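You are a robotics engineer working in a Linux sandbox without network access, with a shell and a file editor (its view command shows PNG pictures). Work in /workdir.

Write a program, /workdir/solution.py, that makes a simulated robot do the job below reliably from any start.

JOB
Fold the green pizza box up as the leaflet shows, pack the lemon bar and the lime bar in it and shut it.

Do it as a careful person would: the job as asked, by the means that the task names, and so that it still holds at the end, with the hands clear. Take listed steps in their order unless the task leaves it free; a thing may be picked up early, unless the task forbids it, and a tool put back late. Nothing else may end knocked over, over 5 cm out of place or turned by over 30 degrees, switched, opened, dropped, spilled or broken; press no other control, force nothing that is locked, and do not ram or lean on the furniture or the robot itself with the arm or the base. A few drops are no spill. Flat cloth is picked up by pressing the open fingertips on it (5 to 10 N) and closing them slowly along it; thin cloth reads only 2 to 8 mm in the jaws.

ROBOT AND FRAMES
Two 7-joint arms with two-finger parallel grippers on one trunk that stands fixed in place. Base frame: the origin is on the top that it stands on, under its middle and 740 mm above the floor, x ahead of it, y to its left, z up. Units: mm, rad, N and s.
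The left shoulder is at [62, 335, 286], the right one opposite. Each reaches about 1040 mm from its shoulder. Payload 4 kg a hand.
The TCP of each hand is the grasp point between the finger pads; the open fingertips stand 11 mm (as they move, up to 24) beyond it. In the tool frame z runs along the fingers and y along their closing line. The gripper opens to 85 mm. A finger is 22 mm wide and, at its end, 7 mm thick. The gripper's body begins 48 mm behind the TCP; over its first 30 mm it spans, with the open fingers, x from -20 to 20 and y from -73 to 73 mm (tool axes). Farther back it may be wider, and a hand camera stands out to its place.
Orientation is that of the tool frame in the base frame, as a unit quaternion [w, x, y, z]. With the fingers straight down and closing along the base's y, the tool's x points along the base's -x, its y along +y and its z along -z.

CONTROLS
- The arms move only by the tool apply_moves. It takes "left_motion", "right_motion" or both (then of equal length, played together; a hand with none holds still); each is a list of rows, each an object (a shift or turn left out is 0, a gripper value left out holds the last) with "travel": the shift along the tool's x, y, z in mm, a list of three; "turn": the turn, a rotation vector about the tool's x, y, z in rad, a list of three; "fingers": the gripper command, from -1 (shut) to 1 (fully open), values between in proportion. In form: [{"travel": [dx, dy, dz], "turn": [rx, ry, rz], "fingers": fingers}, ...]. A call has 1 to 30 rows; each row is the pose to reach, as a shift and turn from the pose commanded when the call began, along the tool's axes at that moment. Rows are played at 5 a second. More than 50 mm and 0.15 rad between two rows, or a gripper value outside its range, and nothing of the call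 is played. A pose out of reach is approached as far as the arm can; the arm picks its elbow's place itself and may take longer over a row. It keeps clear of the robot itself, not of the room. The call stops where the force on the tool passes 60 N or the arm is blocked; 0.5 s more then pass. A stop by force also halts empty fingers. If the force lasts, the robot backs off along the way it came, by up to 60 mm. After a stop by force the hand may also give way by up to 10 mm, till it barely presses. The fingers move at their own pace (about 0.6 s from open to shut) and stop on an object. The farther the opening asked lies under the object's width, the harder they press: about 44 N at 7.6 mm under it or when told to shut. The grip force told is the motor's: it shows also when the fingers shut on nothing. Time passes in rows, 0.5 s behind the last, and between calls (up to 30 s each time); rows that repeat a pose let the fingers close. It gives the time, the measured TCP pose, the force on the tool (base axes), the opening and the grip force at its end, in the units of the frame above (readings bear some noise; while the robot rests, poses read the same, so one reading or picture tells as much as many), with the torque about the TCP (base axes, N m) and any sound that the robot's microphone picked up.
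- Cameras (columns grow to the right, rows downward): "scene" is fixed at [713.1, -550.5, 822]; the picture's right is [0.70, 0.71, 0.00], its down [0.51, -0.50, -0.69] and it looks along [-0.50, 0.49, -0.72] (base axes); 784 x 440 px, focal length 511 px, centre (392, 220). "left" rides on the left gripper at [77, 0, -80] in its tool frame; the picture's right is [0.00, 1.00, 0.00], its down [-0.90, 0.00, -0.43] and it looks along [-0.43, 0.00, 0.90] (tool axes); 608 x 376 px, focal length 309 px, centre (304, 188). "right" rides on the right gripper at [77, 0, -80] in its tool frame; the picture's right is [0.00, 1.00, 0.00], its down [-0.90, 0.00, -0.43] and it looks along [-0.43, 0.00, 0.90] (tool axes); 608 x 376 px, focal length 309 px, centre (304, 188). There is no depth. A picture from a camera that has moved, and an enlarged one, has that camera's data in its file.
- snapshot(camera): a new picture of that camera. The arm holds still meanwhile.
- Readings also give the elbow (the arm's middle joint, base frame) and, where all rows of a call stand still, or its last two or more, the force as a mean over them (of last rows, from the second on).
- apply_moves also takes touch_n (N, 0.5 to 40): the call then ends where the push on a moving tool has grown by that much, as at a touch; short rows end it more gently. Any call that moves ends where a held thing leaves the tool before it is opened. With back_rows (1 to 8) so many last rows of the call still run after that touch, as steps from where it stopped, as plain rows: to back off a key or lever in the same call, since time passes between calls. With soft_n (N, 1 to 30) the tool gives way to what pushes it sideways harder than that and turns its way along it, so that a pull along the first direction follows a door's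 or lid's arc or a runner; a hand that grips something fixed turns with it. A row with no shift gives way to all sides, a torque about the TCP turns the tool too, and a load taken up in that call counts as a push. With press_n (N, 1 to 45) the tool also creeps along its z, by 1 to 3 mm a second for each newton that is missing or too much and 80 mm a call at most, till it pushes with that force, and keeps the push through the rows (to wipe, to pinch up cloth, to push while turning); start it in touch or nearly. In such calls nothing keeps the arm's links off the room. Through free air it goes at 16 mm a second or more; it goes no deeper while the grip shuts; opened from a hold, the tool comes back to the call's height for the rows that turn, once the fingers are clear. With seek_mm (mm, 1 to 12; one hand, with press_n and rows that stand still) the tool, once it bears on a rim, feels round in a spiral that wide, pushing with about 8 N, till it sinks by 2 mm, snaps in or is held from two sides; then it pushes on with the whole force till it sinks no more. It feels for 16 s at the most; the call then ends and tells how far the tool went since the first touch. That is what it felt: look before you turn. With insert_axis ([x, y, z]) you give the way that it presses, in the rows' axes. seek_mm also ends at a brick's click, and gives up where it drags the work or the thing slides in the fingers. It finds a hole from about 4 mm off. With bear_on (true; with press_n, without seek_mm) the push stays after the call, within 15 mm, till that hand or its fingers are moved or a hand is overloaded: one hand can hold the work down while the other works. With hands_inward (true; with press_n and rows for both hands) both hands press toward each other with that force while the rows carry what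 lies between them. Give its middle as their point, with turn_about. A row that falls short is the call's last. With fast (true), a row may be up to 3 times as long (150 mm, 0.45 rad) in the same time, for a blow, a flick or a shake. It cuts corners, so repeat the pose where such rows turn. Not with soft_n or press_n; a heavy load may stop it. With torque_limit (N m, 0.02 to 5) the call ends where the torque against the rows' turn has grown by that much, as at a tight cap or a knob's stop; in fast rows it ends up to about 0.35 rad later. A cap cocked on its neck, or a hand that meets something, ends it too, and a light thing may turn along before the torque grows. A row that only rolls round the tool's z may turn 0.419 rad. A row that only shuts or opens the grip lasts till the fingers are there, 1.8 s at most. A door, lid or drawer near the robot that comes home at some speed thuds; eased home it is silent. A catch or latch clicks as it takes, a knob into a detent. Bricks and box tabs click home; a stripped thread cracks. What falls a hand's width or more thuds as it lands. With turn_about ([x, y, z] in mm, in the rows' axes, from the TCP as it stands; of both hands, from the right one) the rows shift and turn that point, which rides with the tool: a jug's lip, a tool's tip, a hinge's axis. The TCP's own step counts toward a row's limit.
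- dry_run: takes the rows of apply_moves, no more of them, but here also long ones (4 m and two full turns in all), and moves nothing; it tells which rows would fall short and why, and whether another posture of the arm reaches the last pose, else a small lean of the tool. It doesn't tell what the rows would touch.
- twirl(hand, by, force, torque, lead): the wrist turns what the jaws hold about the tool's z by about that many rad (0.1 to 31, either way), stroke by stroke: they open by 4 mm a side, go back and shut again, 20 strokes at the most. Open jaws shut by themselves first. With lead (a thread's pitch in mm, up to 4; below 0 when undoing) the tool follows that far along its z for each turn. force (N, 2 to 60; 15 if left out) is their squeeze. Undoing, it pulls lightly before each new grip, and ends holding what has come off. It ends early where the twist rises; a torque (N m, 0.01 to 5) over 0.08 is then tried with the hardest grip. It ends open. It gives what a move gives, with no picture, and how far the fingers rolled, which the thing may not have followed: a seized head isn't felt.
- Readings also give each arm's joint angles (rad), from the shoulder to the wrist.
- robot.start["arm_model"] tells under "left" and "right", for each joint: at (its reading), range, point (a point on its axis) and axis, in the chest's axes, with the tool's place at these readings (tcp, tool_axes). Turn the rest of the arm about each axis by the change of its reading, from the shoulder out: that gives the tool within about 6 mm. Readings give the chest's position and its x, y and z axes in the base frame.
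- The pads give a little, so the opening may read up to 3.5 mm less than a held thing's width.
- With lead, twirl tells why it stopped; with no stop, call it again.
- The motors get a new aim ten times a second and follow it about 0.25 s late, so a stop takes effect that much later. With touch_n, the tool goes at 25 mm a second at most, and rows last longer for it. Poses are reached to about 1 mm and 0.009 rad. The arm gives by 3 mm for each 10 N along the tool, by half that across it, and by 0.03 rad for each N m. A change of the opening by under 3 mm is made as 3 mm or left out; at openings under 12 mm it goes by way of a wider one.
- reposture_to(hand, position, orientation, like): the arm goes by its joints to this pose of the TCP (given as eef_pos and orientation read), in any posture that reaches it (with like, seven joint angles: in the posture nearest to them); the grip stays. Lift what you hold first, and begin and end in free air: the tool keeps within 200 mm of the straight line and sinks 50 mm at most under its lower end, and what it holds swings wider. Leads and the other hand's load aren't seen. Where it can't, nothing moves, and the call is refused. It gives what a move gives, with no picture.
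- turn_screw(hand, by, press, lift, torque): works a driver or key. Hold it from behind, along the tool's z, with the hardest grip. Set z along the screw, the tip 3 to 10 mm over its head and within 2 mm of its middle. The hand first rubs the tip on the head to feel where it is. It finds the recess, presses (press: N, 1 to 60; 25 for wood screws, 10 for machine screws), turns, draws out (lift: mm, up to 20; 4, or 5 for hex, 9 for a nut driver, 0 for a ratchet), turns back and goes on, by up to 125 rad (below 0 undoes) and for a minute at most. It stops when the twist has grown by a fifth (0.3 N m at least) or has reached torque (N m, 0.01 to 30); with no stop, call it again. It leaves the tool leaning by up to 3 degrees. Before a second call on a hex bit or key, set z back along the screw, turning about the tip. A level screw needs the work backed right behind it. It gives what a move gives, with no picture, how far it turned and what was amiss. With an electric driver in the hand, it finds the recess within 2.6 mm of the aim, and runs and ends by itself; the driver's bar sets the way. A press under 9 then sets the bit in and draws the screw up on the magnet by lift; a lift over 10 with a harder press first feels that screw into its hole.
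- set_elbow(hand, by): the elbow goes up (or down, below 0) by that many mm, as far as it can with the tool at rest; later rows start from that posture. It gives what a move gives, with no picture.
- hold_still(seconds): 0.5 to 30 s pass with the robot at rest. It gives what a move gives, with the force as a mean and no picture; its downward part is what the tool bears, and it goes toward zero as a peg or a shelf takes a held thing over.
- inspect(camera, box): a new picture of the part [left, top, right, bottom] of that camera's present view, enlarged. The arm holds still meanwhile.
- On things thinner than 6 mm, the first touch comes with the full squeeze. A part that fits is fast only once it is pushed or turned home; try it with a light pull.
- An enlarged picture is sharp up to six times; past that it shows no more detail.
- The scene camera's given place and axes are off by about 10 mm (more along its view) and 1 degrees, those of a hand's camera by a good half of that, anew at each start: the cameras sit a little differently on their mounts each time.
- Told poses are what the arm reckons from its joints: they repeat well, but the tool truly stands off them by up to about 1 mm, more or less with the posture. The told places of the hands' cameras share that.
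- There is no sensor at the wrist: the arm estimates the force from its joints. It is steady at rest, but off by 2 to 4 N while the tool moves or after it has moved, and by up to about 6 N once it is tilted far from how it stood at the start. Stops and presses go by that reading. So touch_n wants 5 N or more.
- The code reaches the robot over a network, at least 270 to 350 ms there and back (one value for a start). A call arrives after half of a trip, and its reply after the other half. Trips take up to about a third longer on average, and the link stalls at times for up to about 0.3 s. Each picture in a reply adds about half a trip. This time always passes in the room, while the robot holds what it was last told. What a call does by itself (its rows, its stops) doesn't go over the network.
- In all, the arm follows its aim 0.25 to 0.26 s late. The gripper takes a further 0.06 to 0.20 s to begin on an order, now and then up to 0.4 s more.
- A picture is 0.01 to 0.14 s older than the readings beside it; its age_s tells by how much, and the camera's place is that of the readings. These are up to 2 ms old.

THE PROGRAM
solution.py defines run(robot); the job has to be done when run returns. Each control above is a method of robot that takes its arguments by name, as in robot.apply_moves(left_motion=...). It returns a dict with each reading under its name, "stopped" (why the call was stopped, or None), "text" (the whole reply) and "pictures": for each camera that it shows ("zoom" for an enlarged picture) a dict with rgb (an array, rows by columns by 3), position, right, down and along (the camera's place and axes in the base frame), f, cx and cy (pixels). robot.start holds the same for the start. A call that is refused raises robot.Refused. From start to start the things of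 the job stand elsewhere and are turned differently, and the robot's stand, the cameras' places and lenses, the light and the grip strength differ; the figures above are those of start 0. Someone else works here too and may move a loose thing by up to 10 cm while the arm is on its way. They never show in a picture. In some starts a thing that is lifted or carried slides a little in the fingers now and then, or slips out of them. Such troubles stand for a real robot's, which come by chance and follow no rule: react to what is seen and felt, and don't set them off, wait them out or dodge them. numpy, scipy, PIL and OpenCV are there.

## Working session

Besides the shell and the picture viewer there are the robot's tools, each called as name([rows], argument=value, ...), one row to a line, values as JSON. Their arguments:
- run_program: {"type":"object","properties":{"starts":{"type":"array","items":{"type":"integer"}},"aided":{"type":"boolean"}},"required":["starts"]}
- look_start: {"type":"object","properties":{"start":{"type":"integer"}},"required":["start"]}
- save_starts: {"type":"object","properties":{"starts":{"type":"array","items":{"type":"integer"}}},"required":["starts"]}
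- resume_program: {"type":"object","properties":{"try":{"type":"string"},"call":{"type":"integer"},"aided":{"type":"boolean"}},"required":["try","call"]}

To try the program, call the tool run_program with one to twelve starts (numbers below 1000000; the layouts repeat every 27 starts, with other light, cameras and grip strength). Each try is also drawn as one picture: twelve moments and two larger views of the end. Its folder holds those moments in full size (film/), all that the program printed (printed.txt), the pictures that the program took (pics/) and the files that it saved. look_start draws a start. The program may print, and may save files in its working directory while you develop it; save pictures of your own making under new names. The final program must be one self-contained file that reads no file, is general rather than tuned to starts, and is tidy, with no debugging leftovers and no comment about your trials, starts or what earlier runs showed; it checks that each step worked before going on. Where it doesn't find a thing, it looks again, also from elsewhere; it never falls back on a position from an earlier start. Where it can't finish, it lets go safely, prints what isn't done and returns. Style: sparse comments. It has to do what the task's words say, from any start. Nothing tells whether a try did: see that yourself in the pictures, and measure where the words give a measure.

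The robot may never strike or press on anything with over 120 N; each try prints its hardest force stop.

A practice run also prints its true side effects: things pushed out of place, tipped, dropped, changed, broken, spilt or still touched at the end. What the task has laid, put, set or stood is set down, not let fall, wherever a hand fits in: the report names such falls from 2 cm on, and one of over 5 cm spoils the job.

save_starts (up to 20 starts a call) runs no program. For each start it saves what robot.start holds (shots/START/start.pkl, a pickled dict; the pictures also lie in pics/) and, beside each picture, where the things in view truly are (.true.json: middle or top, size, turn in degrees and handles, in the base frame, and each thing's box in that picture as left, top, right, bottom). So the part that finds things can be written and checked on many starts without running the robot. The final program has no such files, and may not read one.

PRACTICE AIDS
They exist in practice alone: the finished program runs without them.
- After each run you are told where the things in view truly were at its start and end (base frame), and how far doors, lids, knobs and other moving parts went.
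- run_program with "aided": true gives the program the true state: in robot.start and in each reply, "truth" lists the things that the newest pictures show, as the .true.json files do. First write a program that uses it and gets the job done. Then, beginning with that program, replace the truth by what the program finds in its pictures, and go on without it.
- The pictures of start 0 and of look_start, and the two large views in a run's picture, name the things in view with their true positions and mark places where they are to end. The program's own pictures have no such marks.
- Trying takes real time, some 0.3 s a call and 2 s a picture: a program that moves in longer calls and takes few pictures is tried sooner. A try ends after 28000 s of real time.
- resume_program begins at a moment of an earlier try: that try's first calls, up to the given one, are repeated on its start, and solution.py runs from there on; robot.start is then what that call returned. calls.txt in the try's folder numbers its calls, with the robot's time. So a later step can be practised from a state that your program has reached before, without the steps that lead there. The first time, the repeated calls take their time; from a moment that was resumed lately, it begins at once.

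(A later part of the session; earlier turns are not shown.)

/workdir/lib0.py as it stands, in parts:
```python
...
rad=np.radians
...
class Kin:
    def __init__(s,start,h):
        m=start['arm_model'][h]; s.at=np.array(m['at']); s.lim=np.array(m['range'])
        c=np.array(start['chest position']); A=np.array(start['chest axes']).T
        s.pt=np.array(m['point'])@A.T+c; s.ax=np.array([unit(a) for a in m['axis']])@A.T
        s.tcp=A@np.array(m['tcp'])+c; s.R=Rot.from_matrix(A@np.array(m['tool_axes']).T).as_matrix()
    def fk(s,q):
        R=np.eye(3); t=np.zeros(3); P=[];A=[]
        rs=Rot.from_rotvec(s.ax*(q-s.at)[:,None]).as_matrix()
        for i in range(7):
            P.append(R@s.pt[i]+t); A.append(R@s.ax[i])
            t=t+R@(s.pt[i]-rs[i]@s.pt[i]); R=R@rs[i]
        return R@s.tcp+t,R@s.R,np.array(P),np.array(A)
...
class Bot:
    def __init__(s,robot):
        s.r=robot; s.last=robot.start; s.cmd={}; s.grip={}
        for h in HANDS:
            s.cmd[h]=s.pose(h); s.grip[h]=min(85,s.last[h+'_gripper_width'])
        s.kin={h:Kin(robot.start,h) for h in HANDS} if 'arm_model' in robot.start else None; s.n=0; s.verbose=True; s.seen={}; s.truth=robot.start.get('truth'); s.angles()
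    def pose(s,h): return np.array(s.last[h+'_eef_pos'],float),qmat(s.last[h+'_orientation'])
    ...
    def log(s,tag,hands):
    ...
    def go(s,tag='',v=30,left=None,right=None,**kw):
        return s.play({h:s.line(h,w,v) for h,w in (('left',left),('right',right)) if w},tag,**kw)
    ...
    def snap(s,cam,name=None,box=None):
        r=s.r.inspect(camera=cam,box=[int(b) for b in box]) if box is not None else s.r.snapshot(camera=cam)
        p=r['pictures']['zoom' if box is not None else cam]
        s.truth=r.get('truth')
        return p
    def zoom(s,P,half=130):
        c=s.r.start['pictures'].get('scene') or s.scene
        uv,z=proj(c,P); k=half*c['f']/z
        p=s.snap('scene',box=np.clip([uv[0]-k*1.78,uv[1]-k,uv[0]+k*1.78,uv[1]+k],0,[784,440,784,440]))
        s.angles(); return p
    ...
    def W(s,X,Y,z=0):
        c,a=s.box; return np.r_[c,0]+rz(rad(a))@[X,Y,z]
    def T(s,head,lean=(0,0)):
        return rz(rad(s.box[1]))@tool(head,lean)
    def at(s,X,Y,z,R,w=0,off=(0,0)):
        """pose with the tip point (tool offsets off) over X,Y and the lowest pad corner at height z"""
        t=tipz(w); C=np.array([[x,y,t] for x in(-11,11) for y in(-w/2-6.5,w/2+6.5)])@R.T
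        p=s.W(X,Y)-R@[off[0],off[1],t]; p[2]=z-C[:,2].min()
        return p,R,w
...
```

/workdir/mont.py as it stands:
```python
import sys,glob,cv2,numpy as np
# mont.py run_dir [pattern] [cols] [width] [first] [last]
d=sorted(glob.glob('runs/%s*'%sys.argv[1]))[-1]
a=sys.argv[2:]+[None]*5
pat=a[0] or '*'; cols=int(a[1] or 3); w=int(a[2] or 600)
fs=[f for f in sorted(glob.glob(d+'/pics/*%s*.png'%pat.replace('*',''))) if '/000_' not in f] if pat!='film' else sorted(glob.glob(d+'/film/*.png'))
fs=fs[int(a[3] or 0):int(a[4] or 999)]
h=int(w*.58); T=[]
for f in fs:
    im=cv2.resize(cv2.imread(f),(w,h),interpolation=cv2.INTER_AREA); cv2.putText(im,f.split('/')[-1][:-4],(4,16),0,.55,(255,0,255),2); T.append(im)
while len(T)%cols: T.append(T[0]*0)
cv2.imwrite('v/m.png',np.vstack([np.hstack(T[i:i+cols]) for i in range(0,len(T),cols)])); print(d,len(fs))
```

run_program(starts=[0], aided=true)

```text
start 0: the program ran to its end; ended at 76 s after 28 calls; force stops 0; side effects: gift is still touched; picture: runs/009_start0/film.png
truly, at the start (base frame, mm): green pizza box middle [149.0, -112.0, 2.0], turned -168.0 degrees; lemon bar middle [288.0, 205.0, 10.0], turned -160.0 degrees; green pizza box inside top [150.0, -113.0, 3.0], turned -168.0 degrees; lime bar middle [45.0, 204.0, 10.0], turned -53.0 degrees; green pizza box left side middle [249.0, -91.0, 2.0], turned to -0.0 degrees (shut 90.0, open 0.0); green pizza box left back ear middle [271.0, -195.0, 2.0], turned to 0.0 degrees (shut 90.0, open 0.0); green pizza box left front ear middle [228.0, 14.0, 2.0], turned to -0.0 degrees (shut 90.0, open 0.0); green pizza box left lid wing middle [282.0, -301.0, 2.0], turned to 0.0 degrees (shut 90.0, open 0.0); green pizza box back wall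 middle [171.0, -217.0, 2.0], turned to -0.0 degrees (shut 90.0, open 0.0); green pizza box front wall middle [128.0, -6.0, 2.0], turned to -0.0 degrees (shut 90.0, open 0.0); green pizza box wall top middle [122.0, 22.0, 2.0], turned to -0.0 degrees (shut 90.0, open 0.0); green pizza box inner wall middle [116.0, 50.0, 2.0], turned to 0.0 degrees (shut 90.0, open 0.0); green pizza box lid middle [192.0, -317.0, 2.0], turned to 0.0 degrees (shut 90.0, open 0.0); green lolly mould middle [590.0, 784.0, 39.0], turned 0.0 degrees
truly, at the end (base frame, mm): green pizza box middle [206.0, -71.0, 2.0], turned -176.0 degrees; lemon bar middle [288.0, 205.0, 10.0], turned -160.0 degrees; green pizza box inside top [206.0, -73.0, 3.0], turned -176.0 degrees; lime bar middle [45.0, 204.0, 10.0], turned -53.0 degrees; green pizza box back wall middle [214.0, -178.0, 2.0], turned to 0.0 degrees (shut 90.0, open 0.0); green pizza box left side middle [308.0, -63.0, 2.0], turned to 0.0 degrees (shut 90.0, open 0.0); green pizza box left front ear middle [300.0, 44.0, 2.0], turned to 0.0 degrees (shut 90.0, open 0.0); green pizza box right side middle [104.0, -79.0, 2.0], turned to 0.0 degrees (shut 90.0, open 0.0); green pizza box right back ear middle [113.0, -185.0, 2.0], turned to 0.1 degrees (shut 90.0, open 0.0); green pizza box left back ear middle [316.0, -170.0, 2.0], turned to 0.1 degrees (shut 90.0, open 0.0); green pizza box front wall middle [198.0, 36.0, 2.0], turned to 0.0 degrees (shut 90.0, open 0.0); green pizza box lid middle [222.0, -280.0, 2.0], turned to -0.0 degrees (shut 90.0, open 0.0); green pizza box wall top middle [196.0, 65.0, 2.0], turned to 0.0 degrees (shut 90.0, open 0.0); green pizza box right lid wing middle [131.0, -290.0, 2.0], turned to 0.0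 degrees (shut 90.0, open 0.0); green pizza box left lid wing middle [314.0, -276.0, 2.0], turned to 0.0 degrees (shut 90.0, open 0.0); green pizza box right front ear middle [96.0, 28.0, 2.0], turned to 0.0 degrees (shut 90.0, open 0.0)
truly, parts that move: green pizza box left side turns from 90 (shut) to 0 (open) degrees: -0 at the start, -0 to 0.4 on the way, 0 at the end; green pizza box left back ear turns from 90 (shut) to 0 (open) degrees: 0 at the start, 0 to 0.1 on the way, 0.1 at the end; green pizza box left front ear turns from 90 (shut) to 0 (open) degrees: -0 at the start, -0 to -0 on the way, 0 at the end; green pizza box left lid wing turns from 90 (shut) to 0 (open) degrees: 0 at the start, 0 to 0 on the way, 0 at the end; green pizza box back wall turns from 90 (shut) to 0 (open) degrees: -0 at the start, -0 to -0 on the way, 0 at the end; green pizza box front wall turns from 90 (shut) to 0 (open) degrees: -0 at the start, -0 to -0 on the way, 0 at the end; green pizza box wall top turns from 90 (shut) to 0 (open) degrees: -0 at the start, -0 to -0 on the way, 0 at the end; green pizza box inner wall turns from 90 (shut) to 0 (open) degrees: 0 at the start, 0 to 0 on the way, -0 at the end
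 F[0.2 0.7 1.6]
   q [0.958, 0.401, 0.082, 2.278, -0.307, 0.695, -0.407] [159.0, -199.0, 672.8]
[18] down |L [329.9 199.8 200. ] e[-0.1 -0.2  0. ] a0.004 w0.0 F[ 1.5 -0.8  0.7] |R [ 171.2 -107.4   21. ] e[-0.2 -0.2 -0.5] a0.005 w85.2 F[0.  1.2 1.2]
[19] press |L F[ 1.3 -0.7  0.8] |R [ 171.1 -106.8   15.9] e[-0.3  0.4  2.4] a0.005 w85.2 F[-0.7  0.9  7.9]
[23] drag |L F[ 1.3 -0.8  0.9] |R [246.4 -50.9  15.9] e[-1.5 -0.9  2.4] a0.005 w85.5 F[-2.4 -0.8  9.9]
      T: pizza box=[206, -71, 2]y-176
[24] up |L F[ 1.5 -0.7  0.7] |R [247.7 -49.9  53.6] e[-0.2  0.1  0.1] a0.002 w85.2 F[-0.7  1.8  0.6]
[27] over |L [349.7 -35.1  85.7] e[-0.2 -0.4 -0.2] a0.003 w0.0 F[0.4 0.1 0.6] |R [ 209.7 -120.6   64.3] e[0.2 0.3 0.1] a0.003 w0.0 F[0.3 0.9 0.6]
[29] down |L [349.5 -34.9  35.9] e[-0.4 -0.2 -0. ] a0.003 w0.0 F[1.1 0.6 0.7] |R [ 209.3 -120.7   29.9] e[-0.2  0.2 -0.3] a0.003 w0.0 F[0.6 0.8 0.4]
[30] hold |L [350.  -34.8  26.3] e[ 0.1 -0.1 -0.1] a0.003 w0.0 F[-0.2 -0.6  0. ] |R [ 209.2 -120.9   26.5] e[-0.3 -0.   4.3] a0.005 w0.0 F[-0.3  0.1 12.9]
[32] edge |L [344.1 -35.3  26.6] e[ 1.7 -0.   0.2] a0.006 w0.0 F[ 3.6 -0.1  1.1] |R F[-0.1  0.  12.9]
[34] a8 |L [340.9 -34.7  33.4] e[-0.   0.7  0.3] a0.004 w0.0 F[0.6 0.3 1.1] |R F[-0.1  0.2 12.9]
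[36] a16 |L [340.  -35.6  39.6] e[ 0.5 -0.1 -0.1] a0.003 w0.0 F[ 0.8 -0.2 -1.2] |R F[-0.2 -0.1 12.9]
[40] a30 |L [335.3 -35.4  50.2] e[ 0.3  0.4 -0.2] a0.003 w0.0 F[ 0.7 -0.5 -0.1] |R F[-0.3  0.1 12.8]
[42] a45 |L [327.  -36.5  58.8] e[-0.4 -0.2 -0.1] a0.003 w0.0 F[ 1.2 -0.6  0.3] |R F[-0.2  0.2 12.9]
[45] a60 |L [317.5 -36.8  58.8] e[ 0.1  0.2 -0.1] a0.003 w0.0 F[ 0.5 -0.3  0.5] |R F[-0.3  0.2 13. ]
[47] X-78 |L [295.  -38.2  59.2] e[-0.   0.4  0.3] a0.003 w0.0 F[1.1 1.1 0.1] |R F[-0.1  0.2 12.9]
[49] back |L [337.1 -35.1  58.8] e[ 0.2  0.5 -0.1] a0.003 w0.0 F[-0.1 -0.7  0.7] |R F[-0.2  0.2 12.9]
[51] X-68 |L [284.8 -39.1  61.2] e[-0.2  0.2  0.3] a0.003 w0.0 F[ 0.6 -0.7  1.1] |R F[-0.3  0.4 12.8]
[53] back |L [337.5 -35.3  59. ] e[0.6 0.3 0.1] a0.003 w0.0 F[0.6 0.4 0.1] |R F[-0.2  0.2 12.8]
[56] X-58 |L [275.  -40.2  59.3] e[-0.1 -0.2  0.4] a0.003 w0.0 F[1.1 0.  2.1] |R F[-0.2  0.2 12.8]
[59] back |L [337.2 -35.7  58.7] e[ 0.3 -0.1 -0.2] a0.003 w0.0 F[ 1.  -0.2  0.7] |R F[-0.4  0.2 12.9]
[62] X-50 |L [266.7 -40.3  54.1] e[-0.4  0.2  0.2] a0.003 w0.0 F[0.2 1.2 0.3] |R F[-0.1  0.2 13. ]
[64] back |L [337.3 -35.7  58.4] e[ 0.4 -0.1 -0.5] a0.003 w0.0 F[ 0.2 -0.4  0.2] |R F[-0.1  0.2 12.9]
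[76]  |L F[ 0.3 -0.4  0.1] |R F[-0.1  0.3 13.1]
```

```bash
cd /workdir; cut -c1-260 runs/009*/printed.txt | head -24; python3 mont.py 009 '' 2 600
```

```text
      T: pizza box=[149, -112, 2]y-168 lemon bar=[288, 205, 10]y-160 lime bar=[45, 204, 10]y-53
stage left [0.58, 0.12, 0.15, 2.12, -0.02, 0.91, -0.42]
[7] stage |L [329.8 199.6 199.9] e[-0.2 -0.4 -0.1] a0.005 w85.2 F[ 1.4 -0.5  0.9] |R F[ 0.   0.2 -0.1]
   q [0.567, 0.122, 0.133, 2.114, -0.019, 0.909, -0.421] [106.9, 305.9, 702.9]
stage right [0.96, 0.4, 0.08, 2.28, -0.3, 0.7, -0.42]
[16] stage |L F[ 1.3 -0.7  0.7] |R [ 171.4 -107.6   93. ] e[ 0.  -0.4 -0.5] a0.005 w85.2 F[0.2 0.7 1.6]
   q [0.958, 0.401, 0.082, 2.278, -0.307, 0.695, -0.407] [159.0, -199.0, 672.8]
[18] down |L [329.9 199.8 200. ] e[-0.1 -0.2  0. ] a0.004 w0.0 F[ 1.5 -0.8  0.7] |R [ 171.2 -107.4   21. ] e[-0.2 -0.2 -0.5] a0.005 w85.2 F[0.  1.2 1.2]
[19] press |L F[ 1.3 -0.7  0.8] |R [ 171.1 -106.8   15.9] e[-0.3  0.4  2.4] a0.005 w85.2 F[-0.7  0.9  7.9]
[23] drag |L F[ 1.3 -0.8  0.9] |R [246.4 -50.9  15.9] e[-1.5 -0.9  2.4] a0.005 w85.5 F[-2.4 -0.8  9.9]
      T: pizza box=[206, -71, 2]y-176
[24] up |L F[ 1.5 -0.7  0.7] |R [247.7 -49.9  53.6] e[-0.2  0.1  0.1] a0.002 w85.2 F[-0.7  1.8  0.6]
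[27] over |L [349.7 -35.1  85.7] e[-0.2 -0.4 -0.2] a0.003 w0.0 F[0.4 0.1 0.6] |R [ 209.7 -120.6   64.3] e[0.2 0.3 0.1] a0.003 w0.0 F[0.3 0.9 0.6]
[29] down |L [349.5 -34.9  35.9] e[-0.4 -0.2 -0. ] a0.003 w0.0 F[1.1 0.6 0.7] |R [ 209.3 -120.7   29.9] e[-0.2  0.2 -0.3] a0.003 w0.0 F[0.6 0.8 0.4]
[30] hold |L [350.  -34.8  26.3] e[ 0.1 -0.1 -0.1] a0.003 w0.0 F[-0.2 -0.6  0. ] |R [ 209.2 -120.9   26.5] e[-0.3 -0.   4.3] a0.005 w0.0 F[-0.3  0.1 12.9]
[32] edge |L [344.1 -35.3  26.6] e[ 1.7 -0.   0.2] a0.006 w0.0 F[ 3.6 -0.1  1.1] |R F[-0.1  0.  12.9]
[34] a8 |L [340.9 -34.7  33.4] e[-0.   0.7  0.3] a0.004 w0.0 F[0.6 0.3 1.1] |R F[-0.1  0.2 12.9]
[36] a16 |L [340.  -35.6  39.6] e[ 0.5 -0.1 -0.1] a0.003 w0.0 F[ 0.8 -0.2 -1.2] |R F[-0.2 -0.1 12.9]
[40] a30 |L [335.3 -35.4  50.2] e[ 0.3  0.4 -0.2] a0.003 w0.0 F[ 0.7 -0.5 -0.1] |R F[-0.3  0.1 12.8]
[42] a45 |L [327.  -36.5  58.8] e[-0.4 -0.2 -0.1] a0.003 w0.0 F[ 1.2 -0.6  0.3] |R F[-0.2  0.2 12.9]
[45] a60 |L [317.5 -36.8  58.8] e[ 0.1  0.2 -0.1] a0.003 w0.0 F[ 0.5 -0.3  0.5] |R F[-0.3  0.2 13. ]
[47] X-78 |L [295.  -38.2  59.2] e[-0.   0.4  0.3] a0.003 w0.0 F[1.1 1.1 0.1] |R F[-0.1  0.2 12.9]
[49] back |L [337.1 -35.1  58.8] e[ 0.2  0.5 -0.1] a0.003 w0.0 F[-0.1 -0.7  0.7] |R F[-0.2  0.2 12.9]
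[51] X-68 |L [284.8 -39.1  61.2] e[-0.2  0.2  0.3] a0.003 w0.0 F[ 0.6 -0.7  1.1] |R F[-0.3  0.4 12.8]
runs/009_start0 4
```

View /workdir/v/m.png

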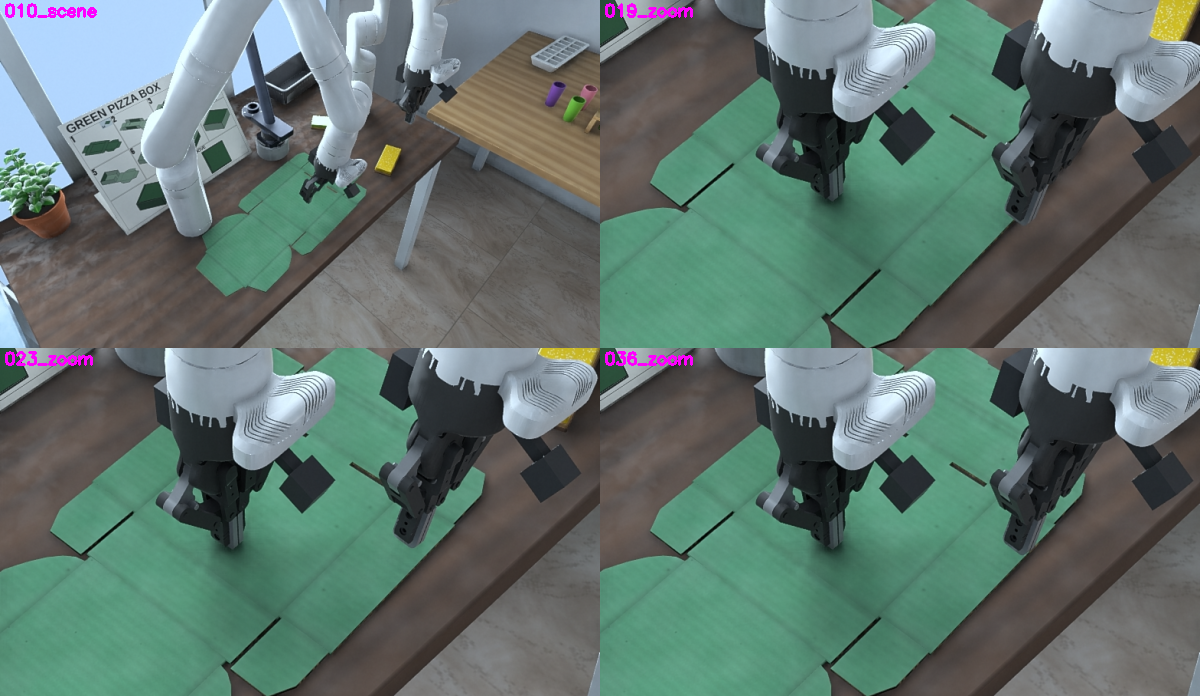

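```bash
cd /workdir; cat runs/009*/calls.txt | head -16; python3 - <<'EOF'
s=open('lib0.py').read()
a=s.index("    def __init__(s,start,h):"); z=s.index("    def fk(s,q)")
s=s[:a]+"""    def __init__(s,start,h):
        m=1 if h=='left' else -1
        s.at=np.zeros(7); s.lim=np.array([3.054,2.199,3.054,2.53,3.054,2.042,3.054])[:,None]*[-1,1]; s.lim[3,0]=.035
        s.pt=np.array([[60.1,y*m,z] for y,z in ((330,157.6),(335.4,285.9),(341.8,496.3),(335.4,706.7),(329,915.1),(328.8,1021),(328.7,1188.5))])
        s.ax=np.array([[0,0,-m],[0,1,0],[0,0,m],[0,1,0],[0,0,m],[0,1,0],[0,0,m]],float)
        s.tcp=np.array([60.1,328.7*m,1330.5]); s.R=np.diag([-1.,-1,1])
"""+s[z:]
s=s.replace(" if 'arm_model' in robot.start else None","")
s=s.replace("c=s.r.start['pictures'].get('scene') or s.scene","c=s.scene=s.r.start['pictures'].get('scene') or getattr(s,'scene',None) or s.snap('scene')")
open('lib0.py','w').write(s)
EOF
cat > e4.py <<'EOF'
def run(robot):
    b=Bot(robot); b.box=b.tbox
    H=b.T(180,(0,0))
    b.go('hold',v=3,right=[b.at(0,50,-3,H)]*2)
    def ang(): return float(b.seen.get('LS',0))
    def lift(name,F,w,off,d,z0):
        P=lambda X,z:b.at(X,-35,z,F,w,off)
        b.go('to '+name,left=[(b.cmd['left'][0]+[0,0,15],),P(-133,12),P(-133,4)])
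        b.go('edge',v=2,left=[P(-133,z0),P(-127.5+d,z0),P(-127.5+d,z0)])
        b.go('rise',v=1,left=[P(-127.5+d,3),(None,),(None,)])
        b.go('rise',v=1.5,left=[P(-127.5+d+1,12),(None,),(None,)])
        if ang()>3: return P
        b.go('off',left=[P(-135,12)])
    F=b.T(180,(0,-10))
    b.go('table',left=[b.at(-150,-35,10,F)])
    b.go('table',v=3,left=[b.at(-150,-35,-3,F)]*2)
    b.go('slide',v=2,left=[b.at(-165,-35,-3,F)])
    P=lift('side',F,0,(-11,0),5,0) or lift('back',b.T(90,(0,-10)),0,(0,6.5),5,0) or lift('inner',b.T(90,(-3,-10)),30,(0,-15),5,0)
    if not P: return
    b.zoom(b.W(-60,0,30))
    def arc(a,r=47): return P(-76.5-r*np.cos(rad(a)),min(33,r*np.sin(rad(a))))
    for a in (30,45,60):
        b.go(f'a{a}',v=2,left=[arc(a)]+[(None,)]*2)
    for X,z in ((-78,33),(-68,35),(-58,33),(-50,28)):
        b.go(f'X{X}',v=8,left=[P(X,z)]+[(None,)]*2)
        b.go('back',v=10,left=[P(-120,33)])
    b.zoom(b.W(-60,0,30))
    b.last=robot.hold_still(seconds=10); b.log('',[])
EOF
cat lib0.py e4.py > solution.py
```

```text
1 7.1 s reposture_to
2 16.2 s reposture_to
3 17.7 s apply_moves
4 19.4 s apply_moves
5 22.6 s apply_moves
6 23.9 s apply_moves
7 24.3 s snapshot
8 27.3 s apply_moves
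9 28.6 s apply_moves
10 30.5 s apply_moves
11 32.4 s apply_moves
12 34.4 s apply_moves
13 36.5 s apply_moves
14 36.9 s inspect
15 39.6 s apply_moves
16 42.0 s apply_moves
```

resume_program(try="009_start0", call=9, aided=true)

```text
start 0: the program ran to its end; ended at 68 s after 19 calls; force stops 0; side effects: gift is still touched; picture: runs/010_start0/film.png
truly, at the start (base frame, mm): green pizza box middle [149.0, -112.0, 2.0], turned -168.0 degrees; lemon bar middle [288.0, 205.0, 10.0], turned -160.0 degrees; green pizza box inside top [150.0, -113.0, 3.0], turned -168.0 degrees; lime bar middle [45.0, 204.0, 10.0], turned -53.0 degrees; green pizza box left side middle [249.0, -91.0, 2.0], turned to -0.0 degrees (shut 90.0, open 0.0); green pizza box left back ear middle [271.0, -195.0, 2.0], turned to 0.0 degrees (shut 90.0, open 0.0); green pizza box left front ear middle [228.0, 14.0, 2.0], turned to -0.0 degrees (shut 90.0, open 0.0); green pizza box left lid wing middle [282.0, -301.0, 2.0], turned to 0.0 degrees (shut 90.0, open 0.0); green pizza box back wall middle [171.0, -217.0, 2.0], turned to -0.0 degrees (shut 90.0, open 0.0); green pizza box front wall middle [128.0, -6.0, 2.0], turned to -0.0 degrees (shut 90.0, open 0.0); green pizza box wall top middle [122.0, 22.0, 2.0], turned to -0.0 degrees (shut 90.0, open 0.0); green pizza box inner wall middle [116.0, 50.0, 2.0], turned to 0.0 degrees (shut 90.0, open 0.0); green pizza box lid middle [192.0, -317.0, 2.0], turned to 0.0 degrees (shut 90.0, open 0.0); green lolly mould middle [590.0, 784.0, 39.0], turned 0.0 degrees
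truly, at the end (base frame, mm): green pizza box middle [204.0, -71.0, 2.0], turned -175.0 degrees; lemon bar middle [288.0, 205.0, 10.0], turned -160.0 degrees; green pizza box inside top [205.0, -73.0, 3.0], turned -175.0 degrees; lime bar middle [45.0, 204.0, 10.0], turned -53.0 degrees; green pizza box left side middle [306.0, -62.0, 2.0], turned to 0.0 degrees (shut 90.0, open 0.0); green pizza box back wall middle [214.0, -178.0, 2.0], turned to 0.1 degrees (shut 90.0, open 0.0); green pizza box left front ear middle [296.0, 45.0, 2.0], turned to 0.0 degrees (shut 90.0, open 0.0); green pizza box right side middle [103.0, -80.0, 2.0], turned to 0.1 degrees (shut 90.0, open 0.0); green pizza box right back ear middle [112.0, -186.0, 2.0], turned to 0.1 degrees (shut 90.0, open 0.0); green pizza box left back ear middle [316.0, -168.0, 2.0], turned to 0.1 degrees (shut 90.0, open 0.0); green pizza box front wall middle [195.0, 36.0, 2.0], turned to 0.0 degrees (shut 90.0, open 0.0); green pizza box lid middle [223.0, -279.0, 2.0], turned to -0.1 degrees (shut 90.0, open 0.0); green pizza box wall top middle [192.0, 65.0, 2.0], turned to 0.0 degrees (shut 90.0, open 0.0); green pizza box inner wall middle [190.0, 93.0, 2.0], turned to -0.0 degrees (shut 90.0, open 0.0); green pizza box right lid wing middle [132.0, -291.0, 2.0], turned to 0.0 degrees (shut 90.0, open 0.0); green pizza box left lid wing middle [315.0, -274.0, 2.0], turned to 0.0 degrees (shut 90.0, open 0.0)
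truly, parts that move: green pizza box left side turns from 90 (shut) to 0 (open) degrees: -0 at the start, -0 to 3.5 on the way, 0 at the end; green pizza box left back ear turns from 90 (shut) to 0 (open) degrees: 0 at the start, 0 to 0.1 on the way, 0.1 at the end; green pizza box left front ear turns from 90 (shut) to 0 (open) degrees: -0 at the start, -0 to -0 on the way, 0 at the end; green pizza box left lid wing turns from 90 (shut) to 0 (open) degrees: 0 at the start, 0 to 0 on the way, 0 at the end; green pizza box back wall turns from 90 (shut) to 0 (open) degrees: -0 at the start, -0 to 0.1 on the way, 0.1 at the end; green pizza box front wall turns from 90 (shut) to 0 (open) degrees: -0 at the start, -0 to -0 on the way, 0 at the end; green pizza box wall top turns from 90 (shut) to 0 (open) degrees: -0 at the start, -0 to -0 on the way, 0 at the end; green pizza box inner wall turns from 90 (shut) to 0 (open) degrees: 0 at the start, 0 to 0 on the way, -0 at the end
      T: pizza box=[206, -71, 2]y-176 lemon bar=[288, 205, 10]y-160 lime bar=[45, 204, 10]y-53
[30] hold |L F[0.9 0.5 1. ] |R [ 209.2 -121.3   26.5] e[-0.3 -0.4  5.3] a0.005 w0.0 F[-0.4 -1.3 15.7]
[31] table |L [352.2 -22.   35. ] e[-0.7 -0.6  0. ] a0.009 w0.0 F[-0.6  0.4 -0.6] |R F[-0.6 -1.7 15.6]
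[33] table |L [352.8 -21.7  24.6] e[-0.1 -0.3  2.6] a0.007 w0.0 F[-1.1  0.5  5.2] |R F[-0.6 -1.4 15.7]
[36] slide |L [366.6 -21.3  24.6] e[-1.3 -0.9  2.6] a0.010 w0.0 F[-3.8  0.1  5.9] |R F[-0.6 -1.  15.5]
[37] to side |L [347.  -21.4  28.8] e[ 0.1  0.4 -0.2] a0.007 w0.0 F[-0.4  0.   0.5] |R F[-0.5 -1.4 15.7]
[40] edge |L [340.4 -21.7  26. ] e[4.  0.9 1. ] a0.008 w0.0 F[6.  1.9 0.3] |R F[-0.7 -0.5 15.3]
      T: pizza box=[205, -71, 2]y-175 LS=1
[42] rise |L [339.8 -21.6  28.1] e[3.4 1.  0.1] a0.008 w0.0 F[ 5.9  2.5 -0.4] |R F[-1.1 -0.3 15.4]
      T: LS=4 L=-0
[45] rise |L [335.6 -23.1  37.2] e[ 0.2 -0.5  0.2] a0.007 w0.0 F[-0.2 -0.3  0.1] |R F[-1.7  0.  15.5]
      T: LS=0
[46] off |L [349.3 -22.   37.1] e[ 0.4 -0.3  0.1] a0.007 w0.0 F[0.7 0.6 0.2] |R F[-1.6  0.  15.5]
[49] to back |L [342.3 -22.   29.5] e[-0.1  0.2 -0.3] a0.002 w0.0 F[0.1 0.1 0.6] |R F[-1.5  0.1 15.4]
[52] edge |L [334.1 -23.1  26.4] e[ 2.1 -0.2  0.6] a0.005 w0.0 F[ 4.1 -1.3  1.5] |R F[-1.7  0.3 15.4]
[54] rise |L [334.  -23.1  28.9] e[ 2.  -0.2  0.1] a0.002 w0.0 F[ 3.5  0.5 -0.8] |R F[-1.5  0.2 15.5]
      T: pizza box=[204, -71, 2]y-175 LS=3
[57] rise |L [331.4 -23.3  38. ] e[ 0.4 -0.3  0.2] a0.002 w0.0 F[ 0.6 -0.1  1. ] |R F[-1.7  0.2 15.3]
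      T: LS=1
[58] off |L [344.5 -22.5  38.1] e[ 0.1 -0.5  0.3] a0.002 w0.0 F[ 1.1 -0.2  1.5] |R F[-1.6  0.2 15.4]
[59] to inner |L [323.1 -23.3  31. ] e[0.9 0.3 0.7] a0.005 w30.0 F[0.3 0.1 0.5] |R F[-1.6  0.2 15.4]
[62] edge |L [314.1 -23.7  27.4] e[2.3 0.6 1.1] a0.004 w30.3 F[3.7 0.9 2.2] |R F[-1.5  0.4 15.4]
      T: pizza box=[205, -71, 2]y-175 LS=0
[64] rise |L [313.7 -23.7  29.9] e[1.9 0.6 0.6] a0.004 w30.3 F[ 4.9 -0.4 -0.7] |R F[-1.6  0.3 15.4]
      T: pizza box=[204, -71, 2]y-175 LS=3
[66] rise |L [310.9 -24.3  38.7] e[0.1 0.1 0.4] a0.005 w30.0 F[-0.2  0.4  0.9] |R F[-1.6  0.3 15.5]
      T: LS=0
[68] off |L [325.1 -23.8  39. ] e[ 0.9 -0.3  0.7] a0.008 w30.0 F[ 0.3 -0.4  0.9] |R F[-1.8  0.4 15.5]
```

```bash
cd /workdir; ls runs; cut -c1-200 runs/010*/printed.txt | head -24; python3 mont.py 010 '' 3 600
```

```text
002_start1
004_start7
005_start0
006_start0
007_start0
008_start0
009_start0
010_start0
      T: pizza box=[206, -71, 2]y-176 lemon bar=[288, 205, 10]y-160 lime bar=[45, 204, 10]y-53
[30] hold |L F[0.9 0.5 1. ] |R [ 209.2 -121.3   26.5] e[-0.3 -0.4  5.3] a0.005 w0.0 F[-0.4 -1.3 15.7]
[31] table |L [352.2 -22.   35. ] e[-0.7 -0.6  0. ] a0.009 w0.0 F[-0.6  0.4 -0.6] |R F[-0.6 -1.7 15.6]
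[33] table |L [352.8 -21.7  24.6] e[-0.1 -0.3  2.6] a0.007 w0.0 F[-1.1  0.5  5.2] |R F[-0.6 -1.4 15.7]
[36] slide |L [366.6 -21.3  24.6] e[-1.3 -0.9  2.6] a0.010 w0.0 F[-3.8  0.1  5.9] |R F[-0.6 -1.  15.5]
[37] to side |L [347.  -21.4  28.8] e[ 0.1  0.4 -0.2] a0.007 w0.0 F[-0.4  0.   0.5] |R F[-0.5 -1.4 15.7]
[40] edge |L [340.4 -21.7  26. ] e[4.  0.9 1. ] a0.008 w0.0 F[6.  1.9 0.3] |R F[-0.7 -0.5 15.3]
      T: pizza box=[205, -71, 2]y-175 LS=1
[42] rise |L [339.8 -21.6  28.1] e[3.4 1.  0.1] a0.008 w0.0 F[ 5.9  2.5 -0.4] |R F[-1.1 -0.3 15.4]
      T: LS=4 L=-0
[45] rise |L [335.6 -23.1  37.2] e[ 0.2 -0.5  0.2] a0.007 w0.0 F[-0.2 -0.3  0.1] |R F[-1.7  0.  15.5]
      T: LS=0
[46] off |L [349.3 -22.   37.1] e[ 0.4 -0.3  0.1] a0.007 w0.0 F[0.7 0.6 0.2] |R F[-1.6  0.  15.5]
[49] to back |L [342.3 -22.   29.5] e[-0.1  0.2 -0.3] a0.002 w0.0 F[0.1 0.1 0.6] |R F[-1.5  0.1 15.4]
[52] edge |L [334.1 -23.1  26.4] e[ 2.1 -0.2  0.6] a0.005 w0.0 F[ 4.1 -1.3  1.5] |R F[-1.7  0.3 15.4]
[54] rise |L [334.  -23.1  28.9] e[ 2.  -0.2  0.1] a0.002 w0.0 F[ 3.5  0.5 -0.8] |R F[-1.5  0.2 15.5]
      T: pizza box=[204, -71, 2]y-175 LS=3
[57] rise |L [331.4 -23.3  38. ] e[ 0.4 -0.3  0.2] a0.002 w0.0 F[ 0.6 -0.1  1. ] |R F[-1.7  0.2 15.3]
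      T: LS=1
[58] off |L [344.5 -22.5  38.1] e[ 0.1 -0.5  0.3] a0.002 w0.0 F[ 1.1 -0.2  1.5] |R F[-1.6  0.2 15.4]
[59] to inner |L [323.1 -23.3  31. ] e[0.9 0.3 0.7] a0.005 w30.0 F[0.3 0.1 0.5] |R F[-1.6  0.2 15.4]
[62] edge |L [314.1 -23.7  27.4] e[2.3 0.6 1.1] a0.004 w30.3 F[3.7 0.9 2.2] |R F[-1.5  0.4 15.4]
      T: pizza box=[205, -71, 2]y-175 LS=0
[64] rise |L [313.7 -23.7  29.9] e[1.9 0.6 0.6] a0.004 w30.3 F[ 4.9 -0.4 -0.7] |R F[-1.6  0.3 15.4]Traceback (most recent call last):
  File "/workdir/mont.py", line 12, in <module>
    cv2.imwrite('v/m.png',np.vstack([np.hstack(T[i:i+cols]) for i in range(0,len(T),cols)])); print(d,len(fs))
                          ~~~~~~~~~^^^^^^^^^^^^^^^^^^^^^^^^^^^^^^^^^^^^^^^^^^^^^^^^^^^^^^^^
    return _nx.concatenate(arrs, 0, dtype=dtype, casting=casting)
           ~~~~~~~~~~~~~~~^^^^^^^^^^^^^^^^^^^^^^^^^^^^^^^^^^^^^^^
ValueError: need at least one array to concatenate
```

```bash
cd /workdir; cat > e4.py <<'EOF'
def run(robot):
    b=Bot(robot); b.box=b.tbox
    H=b.T(180,(0,0))
    b.go('hold',v=10,right=[b.at(0,30,6,H),b.at(0,30,-8,H)],left=[b.at(-133,-25,12,b.T(180,(0,-12)),0,(-11,0))])
    def ang(): return float(b.seen.get('LS',0))
    def lift(name,F,w,off,d,z0,v):
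        P=lambda X,z:b.at(X,-25,z,F,w,off)
        b.go('edge'+name,v=3,left=[P(-133,10),P(-133,z0),P(-127.5+d,z0),P(-127.5+d,z0)])
        b.go('rise',v=v,left=[P(-127.5+d+1,8),P(-127.5+d+4,18)])
        if ang()>8: return P
        b.go('off',left=[P(-135,18)])
    F=b.T(180,(0,-12))
    P=lift('side',F,0,(-11,0),9,-1.5,5) or lift('side',F,0,(-11,0),13,-2.5,5)
    if not P: return
    b.zoom(b.W(-60,0,30))
    def arc(a,r=45): return P(-76.5-r*np.cos(rad(a)),min(30,r*np.sin(rad(a))-3))
    for a in (35,60):
        b.go(f'a{a}',v=4,left=[arc(a)])
    for X,z in ((-78,33),(-68,35),(-58,33),(-50,28)):
        b.go(f'X{X}',v=10,left=[P(X,z)]+[(None,)]*2)
        b.go('back',v=20,left=[P(-120,33)])
    b.zoom(b.W(-60,0,30))
    b.last=robot.hold_still(seconds=5); b.log('',[])
EOF
cat lib0.py e4.py > solution.py
```

```text
(no output)
```

resume_program(try="009_start0", call=9, aided=true)

```text
start 0: the program ran to its end; ended at 63 s after 17 calls; force stops 0; side effects: gift is still touched; picture: runs/011_start0/film.png
truly, at the start (base frame, mm): green pizza box middle [149.0, -112.0, 2.0], turned -168.0 degrees; lemon bar middle [288.0, 205.0, 10.0], turned -160.0 degrees; green pizza box inside top [150.0, -113.0, 3.0], turned -168.0 degrees; lime bar middle [45.0, 204.0, 10.0], turned -53.0 degrees; green pizza box left side middle [249.0, -91.0, 2.0], turned to -0.0 degrees (shut 90.0, open 0.0); green pizza box left back ear middle [271.0, -195.0, 2.0], turned to 0.0 degrees (shut 90.0, open 0.0); green pizza box left front ear middle [228.0, 14.0, 2.0], turned to -0.0 degrees (shut 90.0, open 0.0); green pizza box left lid wing middle [282.0, -301.0, 2.0], turned to 0.0 degrees (shut 90.0, open 0.0); green pizza box back wall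 middle [171.0, -217.0, 2.0], turned to -0.0 degrees (shut 90.0, open 0.0); green pizza box front wall middle [128.0, -6.0, 2.0], turned to -0.0 degrees (shut 90.0, open 0.0); green pizza box wall top middle [122.0, 22.0, 2.0], turned to -0.0 degrees (shut 90.0, open 0.0); green pizza box inner wall middle [116.0, 50.0, 2.0], turned to 0.0 degrees (shut 90.0, open 0.0); green pizza box lid middle [192.0, -317.0, 2.0], turned to 0.0 degrees (shut 90.0, open 0.0); green lolly mould middle [590.0, 784.0, 39.0], turned 0.0 degrees
truly, at the end (base frame, mm): green pizza box middle [205.0, -71.0, 1.0], turned -175.0 degrees; lemon bar middle [288.0, 205.0, 10.0], turned -160.0 degrees; green pizza box inside top [205.0, -72.0, 3.0], turned -175.0 degrees; lime bar middle [45.0, 204.0, 10.0], turned -53.0 degrees; green pizza box left side middle [302.0, -63.0, 16.0], turned to 34.5 degrees (shut 90.0, open 0.0); green pizza box back wall middle [214.0, -178.0, 2.0], turned to 0.2 degrees (shut 90.0, open 0.0); green pizza box left front ear middle [293.0, 45.0, 16.0], turned to 0.0 degrees (shut 90.0, open 0.0); green pizza box right side middle [103.0, -79.0, 2.0], turned to 0.1 degrees (shut 90.0, open 0.0); green pizza box left back ear middle [311.0, -169.0, 16.0], turned to 0.1 degrees (shut 90.0, open 0.0); green pizza box right back ear middle [112.0, -186.0, 2.0], turned to 0.1 degrees (shut 90.0, open 0.0); green pizza box front wall middle [196.0, 36.0, 2.0], turned to 0.0 degrees (shut 90.0, open 0.0); green pizza box wall top middle [194.0, 65.0, 2.0], turned to 0.0 degrees (shut 90.0, open 0.0); green pizza box right front ear middle [94.0, 28.0, 2.0], turned to 0.0 degrees (shut 90.0, open 0.0); green pizza box lid middle [222.0, -279.0, 2.0], turned to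 -0.2 degrees (shut 90.0, open 0.0); green pizza box inner wall middle [191.0, 93.0, 2.0], turned to -0.0 degrees (shut 90.0, open 0.0); green pizza box right lid wing middle [131.0, -290.0, 2.0], turned to 0.0 degrees (shut 90.0, open 0.0)
truly, parts that move: green pizza box left side turns from 90 (shut) to 0 (open) degrees: -0 at the start, -0 to 73.9 on the way, 34.5 at the end; green pizza box left back ear turns from 90 (shut) to 0 (open) degrees: 0 at the start, 0 to 0.1 on the way, 0.1 at the end; green pizza box left front ear turns from 90 (shut) to 0 (open) degrees: -0 at the start, -0 to -0 on the way, 0 at the end; green pizza box left lid wing turns from 90 (shut) to 0 (open) degrees: 0 at the start, 0 to 0 on the way, 0 at the end; green pizza box back wall turns from 90 (shut) to 0 (open) degrees: -0 at the start, -0 to 0.2 on the way, 0.2 at the end; green pizza box front wall turns from 90 (shut) to 0 (open) degrees: -0 at the start, -0 to -0 on the way, 0 at the end; green pizza box wall top turns from 90 (shut) to 0 (open) degrees: -0 at the start, -0 to -0 on the way, 0 at the end; green pizza box inner wall turns from 90 (shut) to 0 (open) degrees: 0 at the start, 0 to 0 on the way, -0 at the end
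      T: pizza box=[206, -71, 2]y-176 lemon bar=[288, 205, 10]y-160 lime bar=[45, 204, 10]y-53
[30] hold |L [347.6 -30.9  37.5] e[0.  0.1 0.4] a0.005 w0.0 F[-1.  -0.2 -0.6] |R [ 207.6 -100.9   26.4] e[-0.5  0.  10.2] a0.007 w0.0 F[-0.5 -3.1 29.3]
      T: pizza box=[206, -71, 1]y-176 L=-0
[34] edgeside |L [341.5 -31.6  24.9] e[8.4 0.4 1.3] a0.021 w0.0 F[10.9  1.   0.1] |R F[-0.6 -2.8 29.3]
      T: pizza box=[206, -71, 2]y-176
[35] rise |L [336.8 -31.3  44.2] e[7.7 1.  1.1] a0.017 w0.0 F[ 9.7  2.2 -0.6] |R F[-1.7 -2.4 29.1]
      T: pizza box=[205, -71, 1]y-175 LS=22
      T: LS=23
[38] a35 |L [334.9 -31.5  48.4] e[6.9 0.9 0.5] a0.015 w0.0 F[ 8.8  1.4 -0.9] |R F[-1.8 -2.  29.3]
      T: LS=28
[40] a60 |L [325.2 -32.1  61.2] e[11.6  1.3  6.1] a0.025 w0.0 F[14.1  4.6  7.8] |R F[-2.1 -2.3 29.2]
      T: LS=46
[42] X-78 |L [304.1 -33.9  73.6] e[11.4  0.9 15.5] a0.024 w0.0 F[12.6  8.6 30.3] |R F[-2.3 -2.2 29.2]
      T: LS=74
[43] back |L [334.3 -32.3  57.8] e[-0.3 -0.4 -0.3] a0.004 w0.0 F[0.2 0.  0.4] |R F[-2.4 -2.2 29.4]
      T: LS=36
[46] X-68 |L [282.9 -35.7  61. ] e[ 0.2 -0.2  0.9] a0.002 w0.0 F[-0.4 -1.3  1. ] |R F[-2.2 -2.2 29.3]
[47] back |L [335.6 -32.6  57.7] e[ 1.  -0.7 -0.4] a0.004 w0.0 F[-0.4 -0.8  1. ] |R F[-2.4 -2.1 29.5]
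[50] X-58 |L [273.5 -36.3  58.1] e[ 0.8 -0.1  0. ] a0.002 w0.0 F[0.1 0.5 0.6] |R F[-2.4 -2.  29.5]
[51] back |L [335.8 -31.9  58.4] e[ 1.2 -0.   0.3] a0.002 w0.0 F[0.9 0.2 1.2] |R F[-2.2 -2.1 29.4]
[54] X-50 |L [265.4 -37.1  53.6] e[ 0.6 -0.3  0.5] a0.002 w0.0 F[ 1.3 -0.2  0.4] |R F[-2.1 -2.1 29.4]
      T: LS=35
[56] back |L [334.6 -31.9  57.9] e[ 0.  -0.  -0.2] a0.004 w0.0 F[0.4 0.3 0.7] |R F[-2.4 -1.9 29.4]
[62]  |L F[ 0.6 -1.   1. ] |R F[-2.  -2.  29.3]
```

```bash
cd /workdir; python3 mont.py 011 '' 3 600
```

```text
runs/011_start0 3
```

```bash
cd /workdir; cat > e4.py <<'EOF'
def run(robot):
    b=Bot(robot); b.box=(np.array([205,-71]),-175.3)
    b.cmd['right']=(b.cmd['right'][0]-[0,0,10],b.cmd['right'][1])
    F=b.T(180,(0,-12))
    P=lambda X,z:b.at(X,-25,z,F,0,(-11,0))
    b.go('under',v=12,left=[P(-130,33),P(-130,8),P(-105,18),P(-90,30)])
    for X,z in ((-78,33),(-66,33),(-56,30),(-48,23),(-42,15)):
        b.go(f'X{X}',v=10,left=[P(-78,33),P(X,z)]+[(None,)]*2)
        b.go('back',v=20,left=[P(-78,40),P(-110,30)])
    b.zoom(b.W(-60,0,30))
    b.last=robot.hold_still(seconds=3); b.log('',[])
EOF
cat lib0.py e4.py > solution.py; cat runs/011*/calls.txt
```

```text
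1 7.1 s reposture_to
2 16.2 s reposture_to
3 17.7 s apply_moves
4 19.4 s apply_moves
5 22.6 s apply_moves
6 23.9 s apply_moves
7 24.3 s snapshot
8 27.3 s apply_moves
9 28.6 s apply_moves
10 30.5 s apply_moves
11 33.6 s apply_moves
12 35.4 s apply_moves
13 35.8 s snapshot
14 36.4 s inspect
15 37.9 s apply_moves
16 39.7 s apply_moves
17 41.6 s apply_moves
18 43.1 s apply_moves
19 45.6 s apply_moves
20 47.1 s apply_moves
21 49.8 s apply_moves
22 51.4 s apply_moves
23 54.3 s apply_moves
24 56.0 s apply_moves
25 56.4 s inspect
26 62.4 s hold_still
```

resume_program(try="011_start0", call=18, aided=true)

```text
start 0: the program ran to its end; ended at 72 s after 14 calls; force stops 0; side effects: gift is still touched; picture: runs/012_start0/film.png
truly, at the start (base frame, mm): green pizza box middle [149.0, -112.0, 2.0], turned -168.0 degrees; lemon bar middle [288.0, 205.0, 10.0], turned -160.0 degrees; green pizza box inside top [150.0, -113.0, 3.0], turned -168.0 degrees; lime bar middle [45.0, 204.0, 10.0], turned -53.0 degrees; green pizza box left side middle [249.0, -91.0, 2.0], turned to -0.0 degrees (shut 90.0, open 0.0); green pizza box left back ear middle [271.0, -195.0, 2.0], turned to 0.0 degrees (shut 90.0, open 0.0); green pizza box left front ear middle [228.0, 14.0, 2.0], turned to -0.0 degrees (shut 90.0, open 0.0); green pizza box left lid wing middle [282.0, -301.0, 2.0], turned to 0.0 degrees (shut 90.0, open 0.0); green pizza box back wall middle [171.0, -217.0, 2.0], turned to -0.0 degrees (shut 90.0, open 0.0); green pizza box front wall middle [128.0, -6.0, 2.0], turned to -0.0 degrees (shut 90.0, open 0.0); green pizza box wall top middle [122.0, 22.0, 2.0], turned to -0.0 degrees (shut 90.0, open 0.0); green pizza box inner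 wall middle [116.0, 50.0, 2.0], turned to 0.0 degrees (shut 90.0, open 0.0); green pizza box lid middle [192.0, -317.0, 2.0], turned to 0.0 degrees (shut 90.0, open 0.0); green lolly mould middle [590.0, 784.0, 39.0], turned 0.0 degrees
truly, at the end (base frame, mm): green pizza box middle [205.0, -71.0, 1.0], turned -175.0 degrees; lemon bar middle [288.0, 205.0, 10.0], turned -160.0 degrees; green pizza box inside top [205.0, -72.0, 3.0], turned -175.0 degrees; lime bar middle [45.0, 204.0, 10.0], turned -53.0 degrees; green pizza box left side middle [287.0, -64.0, 26.0], turned to 76.9 degrees (shut 90.0, open 0.0); green pizza box back wall middle [214.0, -178.0, 2.0], turned to 0.2 degrees (shut 90.0, open 0.0); green pizza box left front ear middle [279.0, 43.0, 26.0], turned to -2.5 degrees (shut 90.0, open 0.0); green pizza box right side middle [103.0, -79.0, 2.0], turned to 0.1 degrees (shut 90.0, open 0.0); green pizza box left back ear middle [297.0, -170.0, 26.0], turned to -2.5 degrees (shut 90.0, open 0.0); green pizza box right back ear middle [112.0, -186.0, 2.0], turned to 0.1 degrees (shut 90.0, open 0.0); green pizza box front wall middle [195.0, 36.0, 2.0], turned to 0.0 degrees (shut 90.0, open 0.0); green pizza box wall top middle [193.0, 65.0, 2.0], turned to 0.0 degrees (shut 90.0, open 0.0); green pizza box right front ear middle [94.0, 28.0, 2.0], turned to 0.0 degrees (shut 90.0, open 0.0); green pizza box lid middle [222.0, -279.0, 2.0], turned to -0.2 degrees (shut 90.0, open 0.0); green pizza box inner wall middle [191.0, 93.0, 2.0], turned to -0.0 degrees (shut 90.0, open 0.0); green pizza box right lid wing middle [131.0, -290.0, 2.0], turned to 0.0 degrees (shut 90.0, open 0.0)
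truly, parts that move: green pizza box left side turns from 90 (shut) to 0 (open) degrees: -0 at the start, -0 to 142 on the way, 76.9 at the end; green pizza box left back ear turns from 90 (shut) to 0 (open) degrees: 0 at the start, -14.2 to 0.1 on the way, -2.5 at the end; green pizza box left front ear turns from 90 (shut) to 0 (open) degrees: -0 at the start, -14.2 to -0 on the way, -2.5 at the end; green pizza box left lid wing turns from 90 (shut) to 0 (open) degrees: 0 at the start, 0 to 0 on the way, 0 at the end; green pizza box back wall turns from 90 (shut) to 0 (open) degrees: -0 at the start, -0 to 0.2 on the way, 0.2 at the end; green pizza box front wall turns from 90 (shut) to 0 (open) degrees: -0 at the start, -0 to -0 on the way, 0 at the end; green pizza box wall top turns from 90 (shut) to 0 (open) degrees: -0 at the start, -0 to -0 on the way, 0 at the end; green pizza box inner wall turns from 90 (shut) to 0 (open) degrees: 0 at the start, 0 to 0 on the way, -0 at the end
      T: pizza box=[205, -71, 1]y-175 lemon bar=[288, 205, 10]y-160 lime bar=[45, 204, 10]y-53 LS=36 L=-0
[46] under |L [305.5 -32.8  55.1] e[ 2.3 -0.   0. ] a0.004 w0.0 F[ 3.9  0.3 -2.1] |R F[-2.4 -2.1 29.4]
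      T: LS=73
[48] X-78 |L [293.4 -33.4  58.1] e[2.2 0.4 0. ] a0.006 w0.0 F[ 3.4 -0.6 -0.1] |R F[-2.3 -2.1 29.5]
      T: LS=88
[49] back |L [323.5 -31.   54.8] e[ 0.4  0.1 -0.3] a0.002 w0.0 F[-0.8  0.5  0.2] |R F[-2.3 -1.9 29.4]
      T: LS=50
[52] X-66 |L [283.  -34.3  58.6] e[3.7 0.5 0.5] a0.010 w0.0 F[4.6 0.3 0.9] |R F[-2.3 -2.1 29.4]
      T: LS=103
[53] back |L [323.2 -30.3  55.2] e[0.1 0.8 0.1] a0.002 w0.0 F[ 1.2 -0.5  0.5] |R F[-2.5 -1.9 29.5]
      T: LS=53
[56] X-56 |L [271.6 -34.8  55.5] e[2.3 0.8 0.4] a0.008 w0.0 F[ 5.5  0.3 -0.2] |R F[-2.2 -1.8 29.3]
      T: LS=123
[58] back |L [323.7 -31.   55.5] e[0.6 0.1 0.4] a0.002 w0.0 F[-1.5 -0.4  1.2] |R F[-2.4 -1.8 29.3]
      T: LS=64
[60] X-48 |L [266.7 -35.9  49.6] e[5.4 0.3 1.5] a0.016 w0.0 F[8.2 3.  2.2] |R F[-2.3 -1.9 29.3]
      T: LS=136 LFE=-2 LBE=-2
[62] back |L [323.3 -31.1  55.4] e[0.2 0.  0.3] a0.002 w0.0 F[ 0.3 -1.   1.1] |R F[-2.3 -1.7 29.3]
      T: LS=71 LFE=-1 LBE=-1
[65] X-42 |L [266.2 -35.9  45. ] e[10.8  0.8  4.9] a0.027 w0.0 F[14.7  2.9  6.1] |R F[-2.7 -1.7 29.5]
      T: LS=142 LFE=-14 LBE=-14
[67] back |L [324.  -31.2  55.2] e[ 0.9 -0.1  0.1] a0.002 w0.0 F[ 1.8 -0.3 -0.2] |R F[-2.6 -1.6 29.4]
      T: LS=77 LFE=-2 LBE=-2
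[72]  |L F[ 1.8 -0.6  0.1] |R F[-2.4 -1.9 29.6]
```

```bash
cd /workdir; python3 mont.py 012 '' 2 600
```

```text
runs/012_start0 2
```

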